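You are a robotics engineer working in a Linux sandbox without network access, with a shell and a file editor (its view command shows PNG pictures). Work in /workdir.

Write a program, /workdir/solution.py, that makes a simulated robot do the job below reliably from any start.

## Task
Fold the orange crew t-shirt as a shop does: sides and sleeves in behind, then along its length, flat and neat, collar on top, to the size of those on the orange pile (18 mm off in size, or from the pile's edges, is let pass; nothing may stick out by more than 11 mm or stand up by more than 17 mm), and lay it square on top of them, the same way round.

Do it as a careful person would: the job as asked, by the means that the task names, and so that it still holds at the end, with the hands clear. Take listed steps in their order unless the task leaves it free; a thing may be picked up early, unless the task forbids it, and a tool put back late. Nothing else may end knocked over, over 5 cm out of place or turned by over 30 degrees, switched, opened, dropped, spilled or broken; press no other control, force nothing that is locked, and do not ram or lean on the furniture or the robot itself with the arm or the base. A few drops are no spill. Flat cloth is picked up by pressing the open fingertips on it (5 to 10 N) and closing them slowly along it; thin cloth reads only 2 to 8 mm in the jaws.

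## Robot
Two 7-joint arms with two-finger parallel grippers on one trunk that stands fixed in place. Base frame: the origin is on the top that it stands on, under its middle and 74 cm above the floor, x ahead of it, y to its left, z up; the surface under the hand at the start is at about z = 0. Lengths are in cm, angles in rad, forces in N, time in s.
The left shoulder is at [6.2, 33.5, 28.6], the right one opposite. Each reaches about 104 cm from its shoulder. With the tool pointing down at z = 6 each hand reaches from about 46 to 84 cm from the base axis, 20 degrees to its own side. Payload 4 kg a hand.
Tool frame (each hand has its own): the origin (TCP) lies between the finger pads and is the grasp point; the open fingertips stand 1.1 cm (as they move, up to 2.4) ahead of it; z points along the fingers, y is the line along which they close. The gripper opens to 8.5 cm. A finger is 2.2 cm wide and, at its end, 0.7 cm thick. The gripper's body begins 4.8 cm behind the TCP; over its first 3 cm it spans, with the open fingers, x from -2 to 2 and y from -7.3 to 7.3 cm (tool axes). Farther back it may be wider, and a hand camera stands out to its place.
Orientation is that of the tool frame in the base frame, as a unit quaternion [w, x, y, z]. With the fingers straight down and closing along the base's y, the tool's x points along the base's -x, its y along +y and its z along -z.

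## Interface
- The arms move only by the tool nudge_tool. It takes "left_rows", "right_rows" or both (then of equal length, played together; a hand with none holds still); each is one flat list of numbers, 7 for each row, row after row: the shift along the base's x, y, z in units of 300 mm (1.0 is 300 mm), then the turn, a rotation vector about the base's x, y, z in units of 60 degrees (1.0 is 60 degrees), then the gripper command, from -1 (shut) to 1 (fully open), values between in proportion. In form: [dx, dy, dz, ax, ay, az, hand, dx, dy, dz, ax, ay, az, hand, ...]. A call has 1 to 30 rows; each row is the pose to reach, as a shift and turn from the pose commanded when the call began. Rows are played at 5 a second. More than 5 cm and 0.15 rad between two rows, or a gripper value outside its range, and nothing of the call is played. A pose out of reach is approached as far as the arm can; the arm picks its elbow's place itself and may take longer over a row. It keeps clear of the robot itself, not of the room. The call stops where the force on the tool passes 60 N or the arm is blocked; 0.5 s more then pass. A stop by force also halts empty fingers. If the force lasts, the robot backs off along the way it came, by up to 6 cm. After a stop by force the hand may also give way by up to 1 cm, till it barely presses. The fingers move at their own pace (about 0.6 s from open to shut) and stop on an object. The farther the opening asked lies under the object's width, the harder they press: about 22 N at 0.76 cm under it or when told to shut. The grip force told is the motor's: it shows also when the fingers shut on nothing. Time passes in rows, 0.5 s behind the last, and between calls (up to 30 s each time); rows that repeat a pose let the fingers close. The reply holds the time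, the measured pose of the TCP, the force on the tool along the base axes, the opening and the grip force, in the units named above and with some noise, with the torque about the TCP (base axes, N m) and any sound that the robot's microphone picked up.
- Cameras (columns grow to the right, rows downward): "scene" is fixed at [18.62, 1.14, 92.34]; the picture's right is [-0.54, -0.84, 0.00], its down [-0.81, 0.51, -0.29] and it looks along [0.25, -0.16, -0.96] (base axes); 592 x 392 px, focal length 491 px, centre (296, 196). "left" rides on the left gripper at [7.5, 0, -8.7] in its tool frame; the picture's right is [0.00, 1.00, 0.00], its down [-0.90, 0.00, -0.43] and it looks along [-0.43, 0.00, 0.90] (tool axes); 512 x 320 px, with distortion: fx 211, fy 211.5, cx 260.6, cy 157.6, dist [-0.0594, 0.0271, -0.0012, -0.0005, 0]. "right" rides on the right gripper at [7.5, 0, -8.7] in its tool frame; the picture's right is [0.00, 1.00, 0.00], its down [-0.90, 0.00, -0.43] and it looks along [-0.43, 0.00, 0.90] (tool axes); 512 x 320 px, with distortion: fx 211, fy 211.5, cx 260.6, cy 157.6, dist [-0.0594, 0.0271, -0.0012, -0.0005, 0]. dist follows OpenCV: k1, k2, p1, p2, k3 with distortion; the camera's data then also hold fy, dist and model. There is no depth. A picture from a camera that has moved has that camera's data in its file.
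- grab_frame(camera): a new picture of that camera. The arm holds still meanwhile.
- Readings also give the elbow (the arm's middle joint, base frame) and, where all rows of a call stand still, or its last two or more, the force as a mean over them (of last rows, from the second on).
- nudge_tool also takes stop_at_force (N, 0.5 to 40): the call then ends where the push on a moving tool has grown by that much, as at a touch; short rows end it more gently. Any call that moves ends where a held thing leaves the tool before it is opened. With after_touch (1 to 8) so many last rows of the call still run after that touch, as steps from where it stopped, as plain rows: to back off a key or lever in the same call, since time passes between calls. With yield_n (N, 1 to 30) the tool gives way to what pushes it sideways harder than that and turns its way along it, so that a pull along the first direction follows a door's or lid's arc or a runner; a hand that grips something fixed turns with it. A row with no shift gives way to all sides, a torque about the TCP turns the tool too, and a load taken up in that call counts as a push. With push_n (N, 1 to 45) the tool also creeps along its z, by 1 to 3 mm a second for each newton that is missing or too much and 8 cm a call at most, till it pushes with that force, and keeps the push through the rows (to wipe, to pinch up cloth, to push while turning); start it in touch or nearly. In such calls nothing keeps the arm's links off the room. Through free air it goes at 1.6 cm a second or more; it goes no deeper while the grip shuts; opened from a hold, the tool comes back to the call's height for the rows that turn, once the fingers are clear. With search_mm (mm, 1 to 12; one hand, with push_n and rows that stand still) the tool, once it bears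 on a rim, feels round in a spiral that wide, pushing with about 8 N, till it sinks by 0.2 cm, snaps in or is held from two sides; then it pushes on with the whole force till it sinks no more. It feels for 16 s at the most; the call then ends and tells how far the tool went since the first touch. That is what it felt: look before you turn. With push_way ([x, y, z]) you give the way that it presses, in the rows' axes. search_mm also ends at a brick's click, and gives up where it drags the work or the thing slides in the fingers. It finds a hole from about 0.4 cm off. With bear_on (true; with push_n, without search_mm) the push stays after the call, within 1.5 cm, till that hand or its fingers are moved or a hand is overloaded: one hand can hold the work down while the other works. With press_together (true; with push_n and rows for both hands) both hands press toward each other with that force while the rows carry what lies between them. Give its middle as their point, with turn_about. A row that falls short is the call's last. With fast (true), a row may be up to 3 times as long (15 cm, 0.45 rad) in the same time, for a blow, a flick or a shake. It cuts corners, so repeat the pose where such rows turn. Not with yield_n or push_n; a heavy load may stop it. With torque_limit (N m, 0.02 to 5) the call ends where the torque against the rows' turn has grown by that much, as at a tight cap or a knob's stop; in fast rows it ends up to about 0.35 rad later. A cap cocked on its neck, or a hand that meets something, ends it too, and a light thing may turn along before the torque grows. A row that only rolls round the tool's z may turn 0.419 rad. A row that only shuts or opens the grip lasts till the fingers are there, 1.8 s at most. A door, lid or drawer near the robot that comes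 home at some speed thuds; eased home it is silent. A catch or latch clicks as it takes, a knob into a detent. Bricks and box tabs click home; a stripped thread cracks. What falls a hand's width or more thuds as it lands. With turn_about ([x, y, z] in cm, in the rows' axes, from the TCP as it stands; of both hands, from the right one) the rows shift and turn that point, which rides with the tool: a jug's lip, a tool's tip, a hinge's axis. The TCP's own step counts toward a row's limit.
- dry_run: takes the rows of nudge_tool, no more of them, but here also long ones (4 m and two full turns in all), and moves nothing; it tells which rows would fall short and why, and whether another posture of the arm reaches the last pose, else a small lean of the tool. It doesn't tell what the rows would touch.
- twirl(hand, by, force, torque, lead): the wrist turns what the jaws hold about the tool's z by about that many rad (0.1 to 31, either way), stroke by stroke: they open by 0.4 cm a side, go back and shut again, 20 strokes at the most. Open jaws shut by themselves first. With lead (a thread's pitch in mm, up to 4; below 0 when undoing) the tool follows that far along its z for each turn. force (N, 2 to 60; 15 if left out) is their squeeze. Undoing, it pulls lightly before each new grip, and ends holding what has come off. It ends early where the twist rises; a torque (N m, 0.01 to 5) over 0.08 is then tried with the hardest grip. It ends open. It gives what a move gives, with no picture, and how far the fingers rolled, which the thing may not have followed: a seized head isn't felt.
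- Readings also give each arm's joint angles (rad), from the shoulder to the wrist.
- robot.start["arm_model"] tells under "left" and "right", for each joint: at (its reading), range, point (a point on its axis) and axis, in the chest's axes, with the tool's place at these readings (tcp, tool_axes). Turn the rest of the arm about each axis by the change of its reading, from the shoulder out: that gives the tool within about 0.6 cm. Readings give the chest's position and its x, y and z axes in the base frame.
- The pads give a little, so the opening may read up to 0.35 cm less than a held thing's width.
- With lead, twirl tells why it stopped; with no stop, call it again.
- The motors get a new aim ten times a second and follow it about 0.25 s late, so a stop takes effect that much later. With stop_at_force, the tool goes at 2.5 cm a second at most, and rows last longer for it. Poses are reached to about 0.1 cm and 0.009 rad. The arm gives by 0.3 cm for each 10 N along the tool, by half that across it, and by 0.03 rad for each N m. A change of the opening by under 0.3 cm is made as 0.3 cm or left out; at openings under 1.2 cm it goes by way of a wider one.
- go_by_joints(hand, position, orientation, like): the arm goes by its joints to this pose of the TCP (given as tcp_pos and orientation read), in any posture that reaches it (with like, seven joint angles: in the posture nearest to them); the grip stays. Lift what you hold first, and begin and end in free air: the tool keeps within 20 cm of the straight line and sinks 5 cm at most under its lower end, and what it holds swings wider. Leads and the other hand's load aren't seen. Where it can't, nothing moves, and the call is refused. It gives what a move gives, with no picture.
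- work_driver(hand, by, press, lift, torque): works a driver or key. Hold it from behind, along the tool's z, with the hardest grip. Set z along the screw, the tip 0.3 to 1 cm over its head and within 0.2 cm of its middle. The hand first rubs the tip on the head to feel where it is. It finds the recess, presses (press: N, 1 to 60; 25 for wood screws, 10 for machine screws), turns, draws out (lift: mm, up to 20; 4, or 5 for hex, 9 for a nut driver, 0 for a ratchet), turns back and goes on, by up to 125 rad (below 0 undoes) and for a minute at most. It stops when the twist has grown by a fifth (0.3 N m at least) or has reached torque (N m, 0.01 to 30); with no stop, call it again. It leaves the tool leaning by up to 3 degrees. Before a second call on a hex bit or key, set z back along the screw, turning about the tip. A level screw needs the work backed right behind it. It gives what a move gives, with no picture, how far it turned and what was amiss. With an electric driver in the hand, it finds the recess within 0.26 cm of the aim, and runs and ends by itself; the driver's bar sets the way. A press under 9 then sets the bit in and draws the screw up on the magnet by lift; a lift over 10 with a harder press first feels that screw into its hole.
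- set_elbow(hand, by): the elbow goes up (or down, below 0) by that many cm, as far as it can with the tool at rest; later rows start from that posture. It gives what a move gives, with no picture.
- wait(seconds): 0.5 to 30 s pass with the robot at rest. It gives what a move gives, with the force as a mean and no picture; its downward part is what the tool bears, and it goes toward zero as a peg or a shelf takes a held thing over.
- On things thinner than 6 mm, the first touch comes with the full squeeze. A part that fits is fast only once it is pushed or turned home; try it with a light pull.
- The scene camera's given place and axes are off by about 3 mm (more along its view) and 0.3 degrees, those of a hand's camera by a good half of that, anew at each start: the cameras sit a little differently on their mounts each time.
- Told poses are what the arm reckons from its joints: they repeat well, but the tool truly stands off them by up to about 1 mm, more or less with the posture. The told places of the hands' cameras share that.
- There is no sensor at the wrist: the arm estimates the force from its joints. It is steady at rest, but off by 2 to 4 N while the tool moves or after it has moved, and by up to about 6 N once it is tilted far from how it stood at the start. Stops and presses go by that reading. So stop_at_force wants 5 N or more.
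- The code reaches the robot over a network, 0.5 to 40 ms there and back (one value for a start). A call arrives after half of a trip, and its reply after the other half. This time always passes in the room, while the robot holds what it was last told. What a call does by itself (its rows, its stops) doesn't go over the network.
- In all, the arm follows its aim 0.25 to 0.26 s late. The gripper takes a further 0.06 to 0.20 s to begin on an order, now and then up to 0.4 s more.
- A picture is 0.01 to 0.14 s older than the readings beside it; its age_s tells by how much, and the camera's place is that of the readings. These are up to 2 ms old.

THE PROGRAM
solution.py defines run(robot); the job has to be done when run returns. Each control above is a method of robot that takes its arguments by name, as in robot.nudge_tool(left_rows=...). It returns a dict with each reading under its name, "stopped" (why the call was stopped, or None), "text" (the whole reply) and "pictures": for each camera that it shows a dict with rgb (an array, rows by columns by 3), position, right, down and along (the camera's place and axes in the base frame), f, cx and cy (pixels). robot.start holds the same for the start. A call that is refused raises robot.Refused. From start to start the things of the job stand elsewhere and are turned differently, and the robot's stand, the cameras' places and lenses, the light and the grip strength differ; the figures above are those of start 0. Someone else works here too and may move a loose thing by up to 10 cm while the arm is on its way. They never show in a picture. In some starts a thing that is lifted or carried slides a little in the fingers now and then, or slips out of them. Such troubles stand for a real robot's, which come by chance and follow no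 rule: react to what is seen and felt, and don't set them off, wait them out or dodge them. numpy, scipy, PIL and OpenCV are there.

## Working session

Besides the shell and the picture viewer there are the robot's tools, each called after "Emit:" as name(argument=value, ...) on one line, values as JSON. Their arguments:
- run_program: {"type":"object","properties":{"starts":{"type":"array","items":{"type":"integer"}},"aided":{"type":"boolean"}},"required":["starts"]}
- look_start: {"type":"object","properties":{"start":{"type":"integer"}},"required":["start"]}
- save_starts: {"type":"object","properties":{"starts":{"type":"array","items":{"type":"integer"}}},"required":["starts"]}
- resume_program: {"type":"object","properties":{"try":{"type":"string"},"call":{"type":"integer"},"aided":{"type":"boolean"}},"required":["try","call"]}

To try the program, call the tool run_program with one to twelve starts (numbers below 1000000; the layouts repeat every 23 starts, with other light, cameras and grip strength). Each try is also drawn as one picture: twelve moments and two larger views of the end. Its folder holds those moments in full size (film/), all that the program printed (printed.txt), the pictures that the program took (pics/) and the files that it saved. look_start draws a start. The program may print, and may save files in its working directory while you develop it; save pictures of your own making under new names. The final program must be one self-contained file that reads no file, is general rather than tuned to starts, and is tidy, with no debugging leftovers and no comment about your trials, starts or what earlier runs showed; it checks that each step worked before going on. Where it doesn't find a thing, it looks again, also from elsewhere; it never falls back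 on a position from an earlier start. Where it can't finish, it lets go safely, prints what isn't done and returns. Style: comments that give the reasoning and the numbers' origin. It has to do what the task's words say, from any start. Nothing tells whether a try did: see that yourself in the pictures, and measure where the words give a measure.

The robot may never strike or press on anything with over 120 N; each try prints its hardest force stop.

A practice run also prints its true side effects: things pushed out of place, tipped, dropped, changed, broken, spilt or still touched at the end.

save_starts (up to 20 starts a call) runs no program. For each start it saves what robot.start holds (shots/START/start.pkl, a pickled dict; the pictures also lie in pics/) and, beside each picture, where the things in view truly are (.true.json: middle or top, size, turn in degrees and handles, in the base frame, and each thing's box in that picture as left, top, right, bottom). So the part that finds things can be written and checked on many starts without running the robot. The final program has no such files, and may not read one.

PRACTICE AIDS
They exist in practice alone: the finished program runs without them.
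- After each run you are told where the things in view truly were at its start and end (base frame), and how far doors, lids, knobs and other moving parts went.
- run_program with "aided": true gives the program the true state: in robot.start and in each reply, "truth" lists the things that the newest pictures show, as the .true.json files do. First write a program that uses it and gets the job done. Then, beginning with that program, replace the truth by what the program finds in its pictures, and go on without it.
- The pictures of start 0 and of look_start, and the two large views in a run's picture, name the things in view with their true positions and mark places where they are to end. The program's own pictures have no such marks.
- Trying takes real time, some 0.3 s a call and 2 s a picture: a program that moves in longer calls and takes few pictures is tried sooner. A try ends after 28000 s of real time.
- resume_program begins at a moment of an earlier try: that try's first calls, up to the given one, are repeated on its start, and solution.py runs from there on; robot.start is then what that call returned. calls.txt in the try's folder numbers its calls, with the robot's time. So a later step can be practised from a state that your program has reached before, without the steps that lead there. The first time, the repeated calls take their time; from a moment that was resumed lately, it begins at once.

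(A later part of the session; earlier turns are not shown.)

View /workdir/dev/v.png

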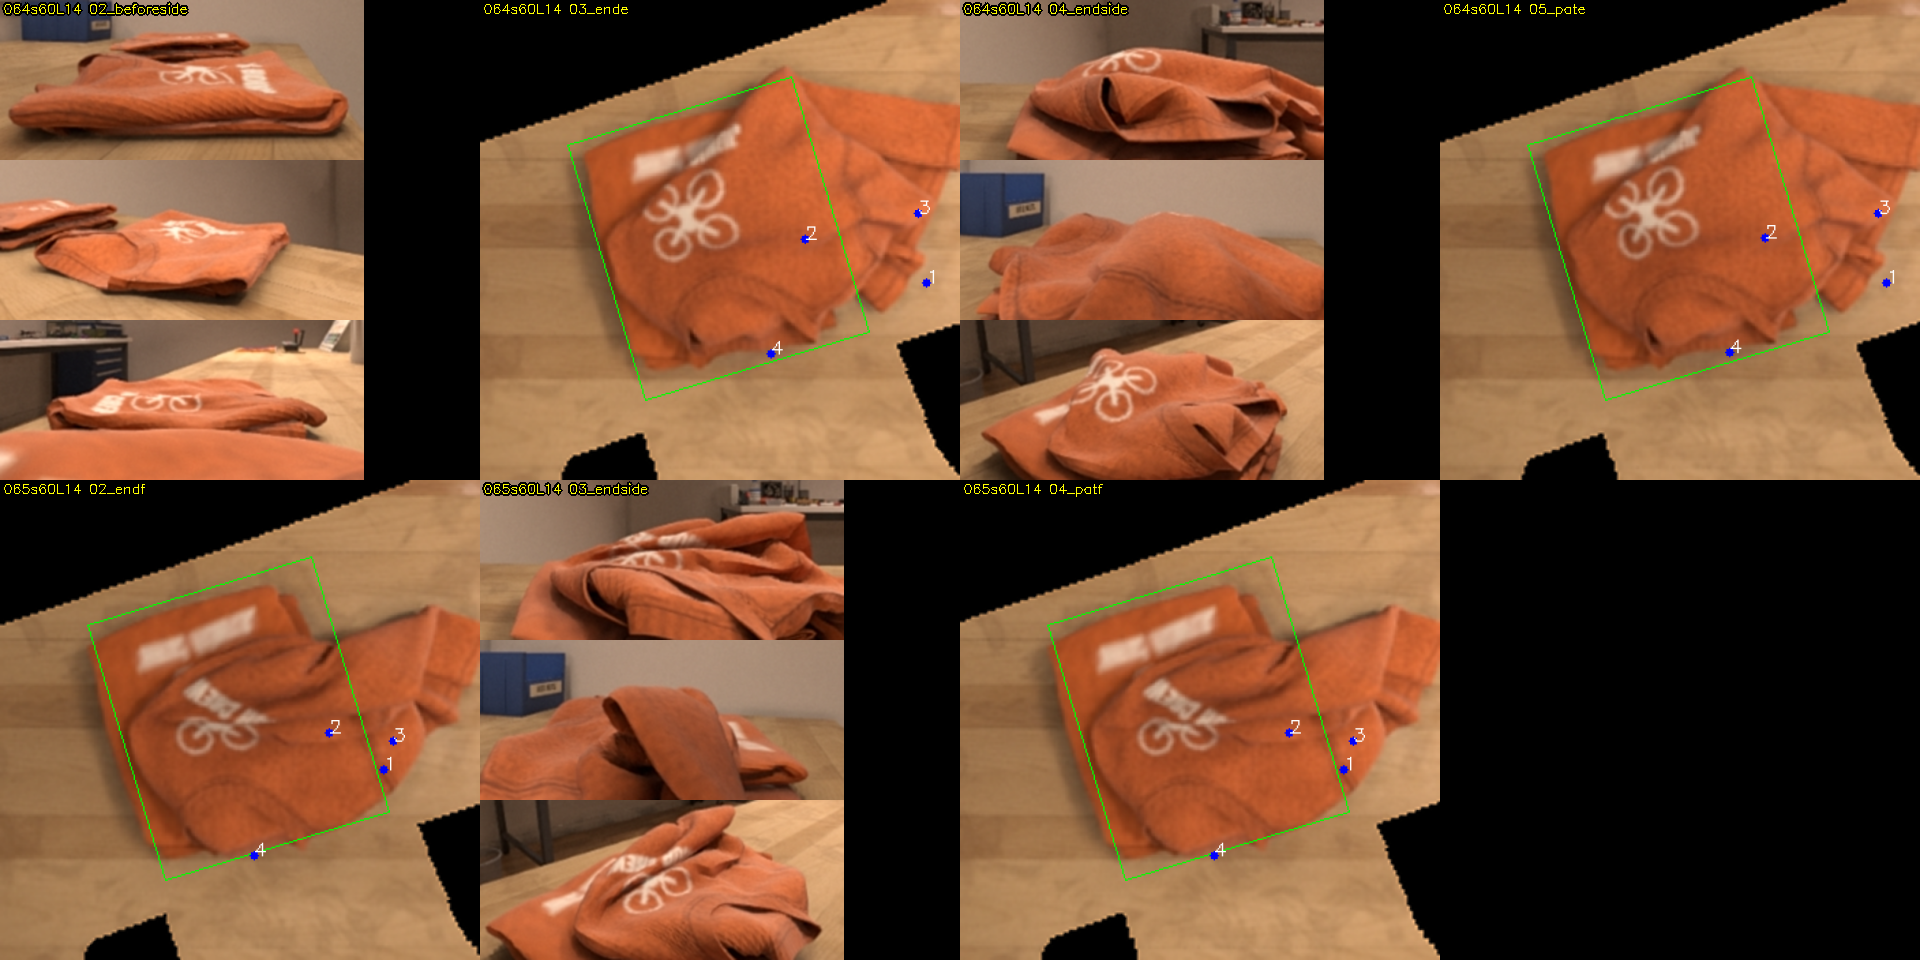

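```bash
cd /workdir; wc -l src/*.py dev/*.py | tail -70; cat src/a_base.py src/b_rig.py
```

```text
   244 src/a_base.py
   326 src/b_rig.py
   167 src/c_see.py
   197 src/d_bench.py
   143 src/e_shirt.py
   445 src/f_hands.py
   323 src/g_job.py
    19 dev/cmp.py
    26 dev/data.py
    55 dev/dbg.py
    53 dev/dbg2.py
     5 dev/ed.py
    77 dev/exp0.py
    89 dev/exp1.py
    56 dev/exp10.py
    16 dev/exp11.py
    68 dev/exp12.py
    40 dev/exp2.py
    19 dev/exp3.py
    18 dev/exp4.py
    32 dev/exp5.py
    28 dev/exp6.py
    22 dev/exp7.py
    81 dev/exp8.py
    38 dev/exp9.py
     8 dev/films.py
    23 dev/geo.py
    19 dev/hooks.py
    26 dev/kin.py
    21 dev/lay.py
    78 dev/lib.py
    20 dev/maps.py
    35 dev/mock.py
     5 dev/mockres.py
    18 dev/pk.py
     8 dev/plans.py
    16 dev/reach.py
    11 dev/rows.py
    10 dev/setup.py
    18 dev/sheet.py
    53 dev/sim.py
    31 dev/st.py
    16 dev/t1.py
    15 dev/t10.py
    37 dev/t11.py
    25 dev/t12.py
     5 dev/t13.py
    22 dev/t14.py
     6 dev/t15.py
    14 dev/t16.py
    16 dev/t17.py
    17 dev/t2.py
    11 dev/t20.py
    15 dev/t21.py
    16 dev/t22.py
     6 dev/t23.py
    10 dev/t3.py
    20 dev/t4.py
    12 dev/t5.py
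     8 dev/t6.py
    33 dev/t7.py
    10 dev/t8.py
    19 dev/t9.py
    15 dev/tops.py
    12 dev/tt.py
  3347 total
import itertools

import cv2
import numpy as np
from scipy import ndimage, optimize
from scipy.spatial.transform import Rotation

HANDS = ("left", "right")
OTHER = {"left": "right", "right": "left"}
UP = np.array([0.0, 0.0, 1.0])
OPEN = 8.5                      # the gripper's full opening


class Trouble(Exception):
    """A step did not work; the shirt is looked at anew."""


# ------------------------------------------------------------------ geometry

def unit(v):
    v = np.asarray(v, float)
    return v / np.maximum(np.linalg.norm(v, axis=-1, keepdims=True), 1e-9)


def norm(v):
    return np.linalg.norm(v, axis=-1)


def dot(a, b):
    return (a * b).sum(-1)


def at(xy, z=0.0):
    """The point over xy at the height z."""
    return np.array([xy[0], xy[1], z], float)


def heading(degrees):
    return np.stack([np.cos(np.radians(degrees)), np.sin(np.radians(degrees))], -1)


def bearing(v):
    return np.degrees(np.arctan2(v[..., 1], v[..., 0]))


def left_of(v):
    return np.stack([-v[..., 1], v[..., 0]], -1)


def wrap(degrees):
    return (degrees + 180.0) % 360.0 - 180.0


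def short(value, wanted):
    """By how much a value falls short of the one wanted."""
    return np.maximum(wanted - value, 0.0)


def turned(v, degrees):
    c, s = heading(degrees)
    return np.asarray(v, float) @ np.array([[c, s], [-s, c]])


class Frame:
    """An origin on the top and two directions; as arrays, many frames at once."""

    def __init__(self, origin, first, second):
        self.origin, self.first, self.second = (np.array(v, float) for v in (origin, first, second))

    def __getitem__(self, i):
        return Frame(self.origin[i], self.first[i], self.second[i])

    def way(self, uv):
        """Directions in the frame as directions on the top."""
        uv = np.asarray(uv, float)
        first, second = (v if uv.ndim == 1 else v[..., None, :] for v in (self.first, self.second))
        return uv[..., :1] * first + uv[..., 1:] * second

    def world(self, uv):
        return self.way(uv) + (self.origin if np.ndim(uv) == 1 else self.origin[..., None, :])

    def local(self, xy):
        return np.stack([dot(xy - self.origin, v) for v in (self.first, self.second)], -1)

    def moved(self, pivot, shift, degrees):
        """This frame, shifted and turned about a point of its own."""
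        first = heading(bearing(self.first) + degrees)
        second = left_of(first) * np.expand_dims(self.handedness(), -1)
        return Frame(self.world(pivot) + shift - pivot[0] * first - pivot[1] * second, first, second)

    def handedness(self):
        return np.sign(dot(left_of(self.first), self.second))


def facing(xy, degrees):
    return Frame(xy, heading(degrees), heading(degrees + 90))


def spin(axis, degrees):
    return Rotation.from_rotvec(unit(axis) * np.radians(degrees)).as_matrix()


def turns(axis, angles):
    """Rotation matrices about one unit axis, for an array of angles in rad."""
    k = np.cross(np.eye(3), axis)
    a = np.asarray(angles, float)[..., None, None]
    return np.eye(3) + np.sin(a) * k + (1 - np.cos(a)) * (k @ k)


def turn_between(r0, r1):
    return Rotation.from_matrix(r1 @ np.swapaxes(r0, -1, -2)).as_rotvec()


def tool_down(closing, lean=(0.0, 0.0)):
    """The tool pointing down and closing along a level direction, then leaned:
    the fingers point toward `lean`, by as many degrees as that vector is long."""
    y = at(unit(closing))
    r = np.column_stack([np.cross(y, -UP), y, -UP])
    return spin(np.cross(at(lean), UP), norm(lean)) @ r if norm(lean) > 1e-6 else r


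def fingertip(opening):
    """How far the fingertips stand ahead of the TCP. They swing on 5.7 cm links;
    the arc is fitted to the given 1.1 cm (open) and 2.4 cm (shut)."""
    return 1.1 + 5.715 * (np.sqrt(1 - (opening / 11.43 - 0.103) ** 2) - 0.767)


def tips_at(point, r, opening):
    """The TCP that sets the fingertips (2.2 cm wide) down on a point."""
    return point - r[:, 2] * fingertip(opening) + UP * 1.1 * abs(r[2, 0])


# ---------------------------------------------------------------- kinematics

UPPER_ARM, FOREARM, WRIST_TO_TCP = 42.1, 31.45, 30.95      # from the arm model
CAMERA_PLACE = np.array([7.5, 0.0, -8.7])                   # in the tool frame
CAMERA_PITCH = 25.6             # degrees by which it looks in toward the fingers

# The hand as spheres in the tool frame (x, y, z, radius): fingers, knuckles,
# body, flange, hand camera, and the housing that stands out behind that.
HAND_SPHERES = np.array([
    [0, 1.6, 0.5, 1.6], [0, -1.6, 0.5, 1.6], [0, 3.8, -5.5, 3.0], [0, -3.8, -5.5, 3.0],
    [0, 0, -10.5, 4.3], [0, 0, -17, 4.5], [0, 0, -24, 4.5],
    [7.7, 0, -10, 2.8], [5.5, 2.3, -16.5, 3.0], [5.5, -2.3, -16.5, 3.0]])
ARM_RADII = np.array([5.2] * 4 + [5.2] * 4 + [5.8] + [4.6] * 3 + [5.2])
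RADII = np.r_[ARM_RADII, HAND_SPHERES[:, 3]]
N_COLUMN, ELBOW = 4, 8          # the first spheres are the fixed column


class Arm:
    """One arm's kinematics, for many postures at once (rows of seven angles)."""

    def __init__(self, start, hand):
        model = start["arm_model"][hand]
        chest = np.array(start["chest position"])
        self.reading = np.array(model["at"])
        self.low, self.high = np.array(model["range"]).T
        self.points = np.array(model["point"]) + chest
        self.axes = unit(model["axis"])
        self.tcp = np.array(model["tcp"]) + chest
        self.tool = Rotation.from_matrix(np.array(model["tool_axes"]).T).as_matrix()
        _, self.upright, points, axes = (v[0] for v in self.forward(np.zeros((1, 7))))
        self.shoulder = at(points[0], points[1, 2])
        # Upright, the joints' axes alternate between +-z and +-y.
        self.signs = np.sign(axes[:, 1] + axes[:, 2])

    def forward(self, q):
        """TCP, tool axes, and each joint's point and axis."""
        r, shift = np.tile(np.eye(3), (len(q), 1, 1)), np.zeros((len(q), 3))
        points, axes = [], []
        for i in range(7):
            points.append(r @ self.points[i] + shift)
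            axes.append(r @ self.axes[i])
            r = r @ turns(self.axes[i], q[:, i] - self.reading[i])
            shift = points[i] - r @ self.points[i]
        return r @ self.tcp + shift, r @ self.tool, np.stack(points, 1), np.stack(axes, 1)

    def follow(self, q, p, r, steps=2):
        """Least joint motion to a nearby pose: this is how the arm plays rows."""
        for _ in range(steps):
            tcp, tool, points, axes = self.forward(q)
            error = np.concatenate([(p - tcp) / 100, 0.3 * turn_between(tool, r)], 1)
            jac = np.concatenate([np.cross(axes, tcp[:, None] - points) / 100, 0.3 * axes], 2)
            damped = np.swapaxes(jac, 1, 2) @ jac + 1e-4 * np.eye(6)
            q = q + (jac @ np.linalg.solve(damped, error[..., None]))[..., 0]
            q = np.clip(q, self.low, self.high)
        return q

    def postures(self, p, r, swivel):
        """Elbow-up postures for poses, the elbow swung by `swivel` rad about the
        line from the shoulder to the wrist."""
        def zyz(m):
            return (np.arctan2(m[:, 1, 2], m[:, 0, 2]), np.arccos(np.clip(m[:, 2, 2], -1, 1)),
                    np.arctan2(m[:, 2, 1], -m[:, 2, 0]))

        y = np.array([0.0, 1.0, 0.0])
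        line = p - WRIST_TO_TCP * r[:, :, 2] - self.shoulder
        d = np.clip(norm(line), 15.0, UPPER_ARM + FOREARM - 0.1)
        elbow = np.arccos((d ** 2 - UPPER_ARM ** 2 - FOREARM ** 2) / (2 * UPPER_ARM * FOREARM))
        raised = np.arctan2(FOREARM * np.sin(elbow), UPPER_ARM + FOREARM * np.cos(elbow))
        pitch = np.arccos(unit(line)[:, 2]) - raised
        upper = (Rotation.from_rotvec(unit(line) * swivel[:, None]).as_matrix()
                 @ turns(UP, np.arctan2(line[:, 1], line[:, 0])) @ turns(y, pitch))
        a, b, c = zyz(upper)
        back = np.abs(c) > np.pi / 2            # the same posture with less twist
        first = np.c_[a + np.pi * back, np.where(back, -b, b), c + np.pi * back]
        wrist = zyz(np.swapaxes(upper @ turns(y, elbow), 1, 2) @ r @ self.upright.T)
        q = np.c_[first, elbow, np.column_stack(wrist)] * self.signs
        return self.follow((q + np.pi) % (2 * np.pi) - np.pi, p, r, 3)

    def spheres(self, q):
        """Centres of the spheres (see RADII) that stand for the arm and hand."""
        tcp, tool, points, _ = self.forward(q)
        shoulder, elbow, wrist = points[:, 1], points[:, 3], points[:, 5]
        arm = [self.shoulder * [1, 1, f] + 0 * tcp for f in (0.1, 0.4, 0.7, 1.0)]
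        arm += [shoulder + (elbow - shoulder) * f for f in (0.2, 0.4, 0.6, 0.8, 1.0)]
        arm += [elbow + (wrist - elbow) * f for f in (0.25, 0.5, 0.75, 1.0)]
        hand = tcp[:, None] + HAND_SPHERES[:, :3] @ np.swapaxes(tool, 1, 2)
        return np.concatenate([np.stack(arm, 1), hand], 1)

    def outward(self, xy):
        return unit(np.asarray(xy)[:2] - self.shoulder[:2])

    def easy_lean(self, p, wish=(0.0, 0.0), way=None, limit=90.0):
        """The lean of the tool (a vector as in tool_down) nearest to `wish` with which
        the arm is at ease at p: elbow neither stretched nor shut nor behind the
        shoulder, wrist not bent to its stop. It departs from `wish` by `limit`
        degrees at most, along `way` (else toward or away from the shoulder)."""
        change = np.arange(-limit, limit + 1, 2.0)
        leans = wish + change[:, None] * (self.outward(p) if way is None else way)
        size = np.radians(norm(leans))
        pointing = np.c_[unit(leans) * np.sin(size)[:, None], -np.cos(size)]
        line = p - WRIST_TO_TCP * pointing - self.shoulder
        d = norm(line)
        elbow = np.arccos(np.clip((d ** 2 - UPPER_ARM ** 2 - FOREARM ** 2)
                                  / (2 * UPPER_ARM * FOREARM), -1, 1))
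        out = unit(line[:, :2])
        pitch = np.arctan2((line[:, :2] * self.outward(p)).sum(1), line[:, 2]) - np.arctan2(
            FOREARM * np.sin(elbow), UPPER_ARM + FOREARM * np.cos(elbow))
        forearm = np.c_[out * np.sin(pitch + elbow)[:, None], np.cos(pitch + elbow)]
        wrist = np.arccos(np.clip((forearm * pointing).sum(1), -1, 1))
        cost = (np.radians(np.abs(change)) + short(70, d) + short(d, 31)
                + 20 * short(1.8, wrist) + 5 * short(pitch, 0))
        return leans[np.argmin(cost)]


# -------------------------------------------------------------------- motion

ROW_SHIFT, ROW_TURN = 4.8, 0.14     # just under a row's limits (5 cm, 0.15 rad)
SWIVELS = np.array([0.0, 0.3, -0.3, 0.6, -0.6, 0.9, -0.9])


class Plan:
    """For each hand that takes part: its poses, the posture to begin in, and a note
    on which of its ways was picked. A plan for cloth also has the hands' holds, the
    frame that it ends in, and its kind."""
    holds = frame = kind = None

    def __init__(self, cost, poses, postures, notes):
        self.cost, self.poses, self.postures, self.notes = cost, poses, postures, notes

    def __len__(self):
        return len(next(iter(self.poses.values())))

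    def leg(self, k):
        return {h: poses[k] for h, poses in self.poses.items()}


class Rig:
    """The two arms: checks moves on the model, then plays them."""

    def __init__(self, robot):
        self.robot = robot
        self.reply = robot.start
        self.arms = {h: Arm(robot.start, h) for h in HANDS}
        self.walls = []             # (normal, offset): the room is where normal . xy < offset
        self.block = None           # the pile, while the hands are to keep off it
        self.aim = {h: self.pose(h) for h in HANDS}
        self.grip = {h: OPEN for h in HANDS}

    # Readings

    def pose(self, hand):
        w, x, y, z = self.reply[hand + "_orientation"]
        return np.array(self.reply[hand + "_tcp_pos"]), Rotation.from_quat([x, y, z, w]).as_matrix()

    def joints(self, hand):
        return np.array([self.reply[hand + "_joint angles"]])

    def spheres(self, hand):
        return self.arms[hand].spheres(self.joints(hand))

    def force(self, hand):
        return np.array(self.reply[hand + "_wrist_force"])

    def opening(self, hand):
        return self.reply[hand + "_opening"]

    # Checking moves. Costs under 1 are comfort; from 1 on a move is not made.

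    def strain(self, hand, q, spheres):
        """Cost of postures: joints near their stops, links near the walls, the top, the
        pile or the camera's mast, the hand near its own column."""
        arm = self.arms[hand]
        margin = np.minimum(q - arm.low, arm.high - q)
        cost = (short(margin, 0.2) / 0.15).max(1) ** 2
        moving, radii = spheres[:, N_COLUMN:], RADII[N_COLUMN:]
        for normal, offset in self.walls:
            gap = offset - moving[..., :2] @ normal - radii
            cost += (short(gap.min(1), 8.0) / 5.0) ** 2
        gap = spheres[:, len(ARM_RADII) + 4:, 2] - HAND_SPHERES[4:, 3]      # all but the fingers
        cost += (short(gap.min(1), 4.5) / 2.5) ** 2
        # The mast's foot stands on the base axis, 6 cm in radius and 15 cm high; its
        # pole rises 9 cm behind that.
        foot = norm(moving - np.clip(moving, [-9, 0, 0], [0, 0, 12])) - 6.0
        pole = norm(moving[..., :2] - (-9, 0)) - 4.0
        cost += (short((np.minimum(foot, pole) - radii).min(1), 4.0) / 3.0) ** 2
        if self.block:
            gap = np.hypot(short(0, self.block.distance(moving[..., :2])), short(self.block.top, moving[..., 2])) - radii
            cost += (short(gap.min(1), 3.0) / 2.5) ** 2
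        hand_part = spheres[:, len(ARM_RADII):]
        gap = (norm(hand_part[:, :, None] - spheres[:, None, :N_COLUMN + 2])
               - HAND_SPHERES[:, 3, None] - RADII[:N_COLUMN + 2])
        cost += (short(gap.min((1, 2)), 5.0) / 3.0) ** 2
        return cost

    @staticmethod
    def crowding(a, b):
        """Cost of the two arms' nearness; they are to stay 2 cm apart."""
        gap = norm(a[:, :, None] - b[:, None]) - RADII[:, None] - RADII
        return (short(gap.min((1, 2)), 7.0) / 5.0) ** 2

    def trial(self, hand, ways, start=None):
        """Play one hand's ways, each (price, poses, note), on the model, from every
        elbow place (or from the posture `start`). Returns the playable ones, best
        first, as (cost, way, first posture, spheres at each pose)."""
        if not ways:
            return []
        arm, swivels = self.arms[hand], SWIVELS if start is None else SWIVELS[:1]
        p, r = (np.repeat([[pose[i] for pose in way[1]] for way in ways], len(swivels), 0) for i in (0, 1))
        swivel = np.tile(swivels, len(ways))
        first = q = arm.postures(p[:, 0], r[:, 0], swivel) if start is None else np.repeat(start, len(p), 0)
        worst, track = np.zeros(len(p)), []
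        for k in range(p.shape[1]):
            j = max(k - 1, 0)
            shift, turn = p[:, k] - p[:, j], turn_between(r[:, j], r[:, k])
            # Steps of 15 cm or 0.5 rad are short enough for the linear model.
            parts = int(max(norm(shift).max() / 15, norm(turn).max() / 0.5)) + 1
            for f in np.arange(1, parts + 1) / parts:
                goal = p[:, j] + shift * f
                q = arm.follow(q, goal, Rotation.from_rotvec(turn * f).as_matrix() @ r[:, j], 3)
                spheres = arm.spheres(q)
                missed = short(0.3, norm(arm.forward(q)[0] - goal)) * 3
                worst = np.maximum(worst, self.strain(hand, q, spheres) + missed)
                if worst.min() >= 1:
                    return []
            track.append(spheres)
        cost = worst + 0.1 * swivel ** 2 + np.repeat([way[0] for way in ways], len(swivels))
        cost = np.where(worst < 1, cost + 0.02 * np.abs(first - self.joints(hand)).max(1), np.inf)
        rank = cost.reshape(len(ways), -1).argsort(1).argsort(1).ravel()    # of each way, the three best
        track = np.stack(track, 1)
        return [(cost[i], ways[i // len(swivels)], first[i], track[i])
                for i in np.argsort(cost) if worst[i] < 1 and rank[i] < 3]

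    def rehearse(self, ways, breadth=24):
        """The best plan from ways for one hand or both, or None."""
        tried = {}
        for h in ways:
            tried[h] = self.trial(h, ways[h])[:breadth]
            if not tried[h]:
                return None
        best, least = None, np.inf
        for picks in itertools.product(*tried.values()):
            cost = sum(pick[0] for pick in picks)
            if cost < least and len(picks) == 2:
                near = self.crowding(picks[0][3], picks[1][3]).max()
                cost += near if near < 1 else np.inf
            if cost < least:
                best, least = dict(zip(ways, picks)), cost
        if best is None:
            return None
        return Plan(least, {h: v[1][1] for h, v in best.items()}, {h: v[2] for h, v in best.items()},
                    {h: v[1][2] for h, v in best.items()})

    def choose(self, prices, build, traits=None, tries=100):
        """Rehearse candidates, the cheapest first; build(i) gives one's ways. Those whose
        traits are like a tried one's are put back. Returns the index and the plan of the best."""
        found, order = None, np.array(prices, float)
        while tries > 0 and order.min() < (found[1].cost - 0.05 if found else 12.0):
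            i = order.argmin()
            order[i], tries = np.inf, tries - 1
            if traits is not None:
                order += 0.15 * (norm(traits - traits[i]) < 1)
            plan = self.rehearse(build(i))
            if plan:
                plan.cost += prices[i]
                if found is None or plan.cost < found[1].cost:
                    found = (i, plan)
                if plan.cost < prices[i] + 3:
                    tries = min(tries, 20)
        if found is None:
            raise Trouble("the arms do not reach")
        return found

    def reach(self, hand, xy, way=None, z=2.0, wish=0.0, limit=36.0):
        """A rough price for a hand at xy, z. Its wrist should be 31 to 69 cm from the
        shoulder; for that the tool may lean along `way` (else as it likes), best by
        `wish` degrees. The columns and the mast's foot want 18 cm."""
        shoulder = self.arms[hand].shoulder
        line = xy - shoulder[:2]
        ahead = norm(line) if way is None else dot(line, way)
        lean = np.linspace(-limit, limit, 13)
        back, up = WRIST_TO_TCP * heading(lean).T[::-1]
        d = np.sqrt(dot(line, line)[..., None] - 2 * ahead[..., None] * back + back ** 2 + (z + up - shoulder[2]) ** 2)
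        price = (short(d, 31) / 4) ** 2 + (short(69, d) / 3.5) ** 2 + ((lean - wish) / 70) ** 2
        return (price.min(-1) + (short(norm(line), 18) / 6) ** 2 + (short(np.hypot(norm(xy), z), 19) / 6) ** 2
                + (short(norm(xy - self.arms[OTHER[hand]].shoulder[:2]), 18) / 4) ** 2)

    def tangle(self, places):
        """A rough price for both hands at once: seen from above, the arms should stay
        20 cm apart and not cross."""
        gaps, crossed = [], True
        for hand, side in zip(HANDS, (1, -1)):
            own, other = (places[h] - self.arms[hand].shoulder[:2] for h in (hand, OTHER[hand]))
            gaps.append(norm(other - own * np.clip(dot(other, own) / dot(own, own), 0, 1)[..., None]))
            crossed = crossed & (side * dot(other, left_of(own)) > 0)
        return (short(np.minimum(*gaps) * np.where(crossed, -1, 1), 20) / 13) ** 2

    # Playing moves

    def play(self, *legs, **options):
        """Straight legs, one after the other. A leg maps a hand to (place, axes,
        opening), where None or nothing keeps a value; "step" shortens its rows and
        "rows" is their least number. Returns why the arms stopped early, or None."""
        hands = [h for h in HANDS if any(h in leg for leg in legs)]
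        now = {h: (*self.aim[h], self.grip[h]) for h in hands}
        path = []
        for leg in legs:
            new = {h: tuple(old if value is None else value for value, old
                            in zip((*leg.get(h, ()), None, None, None), now[h])) for h in hands}
            turn = {h: turn_between(now[h][1], new[h][1]) for h in hands}
            size = 3 if options.get("fast") else 1
            n = max(max(norm(new[h][0] - now[h][0]) / leg.get("step", ROW_SHIFT * size),
                        norm(turn[h]) / (ROW_TURN * size)) for h in hands)
            n = max(int(np.ceil(n)), leg.get("rows", 1))
            for f in np.arange(1, n + 1) / n:
                path.append({h: (now[h][0] + (new[h][0] - now[h][0]) * f,
                                 Rotation.from_rotvec(turn[h] * f).as_matrix() @ now[h][1],
                                 now[h][2] + (new[h][2] - now[h][2]) * f) for h in hands})
            now = new
        for i in range(0, len(path), 30):
            part = path[i:i + 30]
            rows = {h + "_rows": [float(v) for p, r, w in (row[h] for row in part) for v in (
                *((p - self.aim[h][0]) / 30), *(turn_between(self.aim[h][1], r) / (np.pi / 3)),
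                np.clip(2 * w / OPEN - 1, -1, 1))] for h in hands}
            self.reply = self.robot.nudge_tool(**rows, **options)
            stopped = self.reply["stopped"]
            for h in hands:
                p, r, self.grip[h] = part[-1][h]
                self.aim[h] = (p, r)
                if norm(self.pose(h)[0] - p) > 2.0 or norm(turn_between(self.pose(h)[1], r)) > 0.12:
                    stopped = stopped or "the pose was not reached"
            if stopped:
                self.aim = {h: self.pose(h) for h in HANDS}
                return stopped
        return None

    def withdraw(self, *legs):
        """Move hands that are meant to be empty: cloth leaving them is no fault."""
        for leg in legs:
            stopped = self.play(leg)
            if stopped and "left the tool" in stopped:
                stopped = self.play(leg)
            if stopped:
                raise Trouble(stopped)

    def move(self, *legs, **options):
        stopped = self.play(*legs, **options)
        if stopped:
            raise Trouble(stopped)

    def swing(self, hand, q):
        """Take an empty hand to a posture by its joints; where the robot finds no way
        for that, by rows along the joints' straight way."""
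        now = self.joints(hand)
        places, axes = self.arms[hand].forward(now + (q - now) * np.linspace(0.1, 1, 10)[:, None])[:2]
        p, r = places[-1], axes[-1]
        x, y, z, w = Rotation.from_matrix(r).as_quat()
        try:
            self.reply = self.robot.go_by_joints(
                hand=hand, position=p.tolist(), orientation=[w, x, y, z], like=q.tolist())
        except self.robot.Refused:
            return self.move(*({hand: pose} for pose in zip(places, axes)))
        self.aim[hand] = (p, r)
        if self.reply["stopped"] or norm(self.pose(hand)[0] - p) > 1.5:
            self.aim[hand] = self.pose(hand)
            raise Trouble(self.reply["stopped"] or "the posture was not reached")

    def way_cost(self, hand, q0, q1, other):
        """Cost of the joints' straight way past the other arm's spheres."""
        q = q0 + (q1 - q0) * np.linspace(0, 1, 13)[1:, None]
        spheres = self.arms[hand].spheres(q)
        low = short((spheres[:, N_COLUMN:, 2] - RADII[N_COLUMN:]).min(1), 6.0) / 2
        return (self.strain(hand, q, spheres) + self.crowding(spheres, other) + low).max()

    def rests(self, hand):
        """Postures in which a hand is out of the way, on its own side."""
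        arm = self.arms[hand]
        side = np.sign(arm.shoulder[1])
        poses = []
        for azimuth, height in itertools.product((0, 20, -15, 45, 70), (35, 50)):
            out = heading(side * azimuth)
            p = at(arm.shoulder[:2] + 42 * out, height)
            poses.append((p, tool_down(-left_of(out), arm.easy_lean(p))))
        p, r = (np.array(v) for v in zip(*poses))
        return arm.postures(p, r, np.zeros(len(p)))

    def take_up(self, postures):
        """Bring the empty hands into postures, one after the other and if need be
        by way of a rest, so that neither meets the other."""
        now = {h: self.joints(h)[0] for h in HANDS}
        routes = [[(h, postures[h]) for h in order] for order in itertools.permutations(postures)]
        routes += [[(h, q)] + route for route in list(routes) for h in HANDS for q in self.rests(h)]

        def cost(route):
            q, total = dict(now), 0.05 * len(route)
            for h, goal in route:
                total += self.way_cost(h, q[h], goal, self.arms[OTHER[h]].spheres(q[OTHER[h]][None]))
                q[h] = goal
            return total

        direct = min(routes[:len(postures)], key=cost)
        for h, goal in direct if cost(direct) < 0.6 else min(routes, key=cost):
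            if np.abs(goal - self.joints(h)[0]).max() > 0.01:
                self.swing(h, goal)

    def make_room(self, hand, q, poses):
        """A posture for the other hand that is clear of this one's coming poses."""
        arm, track = self.arms[hand], [q[None]]
        for (p0, r0), (p1, r1) in zip(poses, poses[1:]):
            for f in (0.25, 0.5, 0.75, 1.0):
                r = Rotation.from_rotvec(turn_between(r0, r1) * f).as_matrix() @ r0
                track.append(arm.follow(track[-1], (p0 + (p1 - p0) * f)[None], r[None], 3))
        swept = arm.spheres(np.concatenate(track))
        other = OTHER[hand]
        options = np.concatenate([self.joints(other), self.rests(other)])
        spheres = self.arms[other].spheres(options)
        cost = [self.crowding(swept, s[None]).max() for s in spheres]
        cost = cost + self.strain(other, options, spheres) + 0.002 * np.arange(len(options))
        return options[np.argmin(cost)]

    def begin(self, plan):
        """Take up a plan's first poses; a hand without a part makes room."""
        postures = dict(plan.postures)
        if len(postures) == 1:
            (hand, poses), = plan.poses.items()
            postures[OTHER[hand]] = self.make_room(hand, postures[hand], poses)
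        self.take_up(postures)

    def raise_elbows(self):
        """An elbow that is swung far out may be near a wall; straight up it is not."""
        for h, arm in self.arms.items():
            p, r = self.pose(h)
            top = arm.spheres(arm.postures(p[None], r[None], np.zeros(1)))[0, ELBOW, 2]
            if top - self.reply[h + "_elbow"][2] > 3:
                self.reply = self.robot.set_elbow(hand=h, by=float(top - self.reply[h + "_elbow"][2] - 1))

    def picture(self, camera):
        pic = dict(self.robot.grab_frame(camera=camera)["pictures"][camera])
        return Picture(pic, camera, {h: self.spheres(h)[0] for h in HANDS})
```

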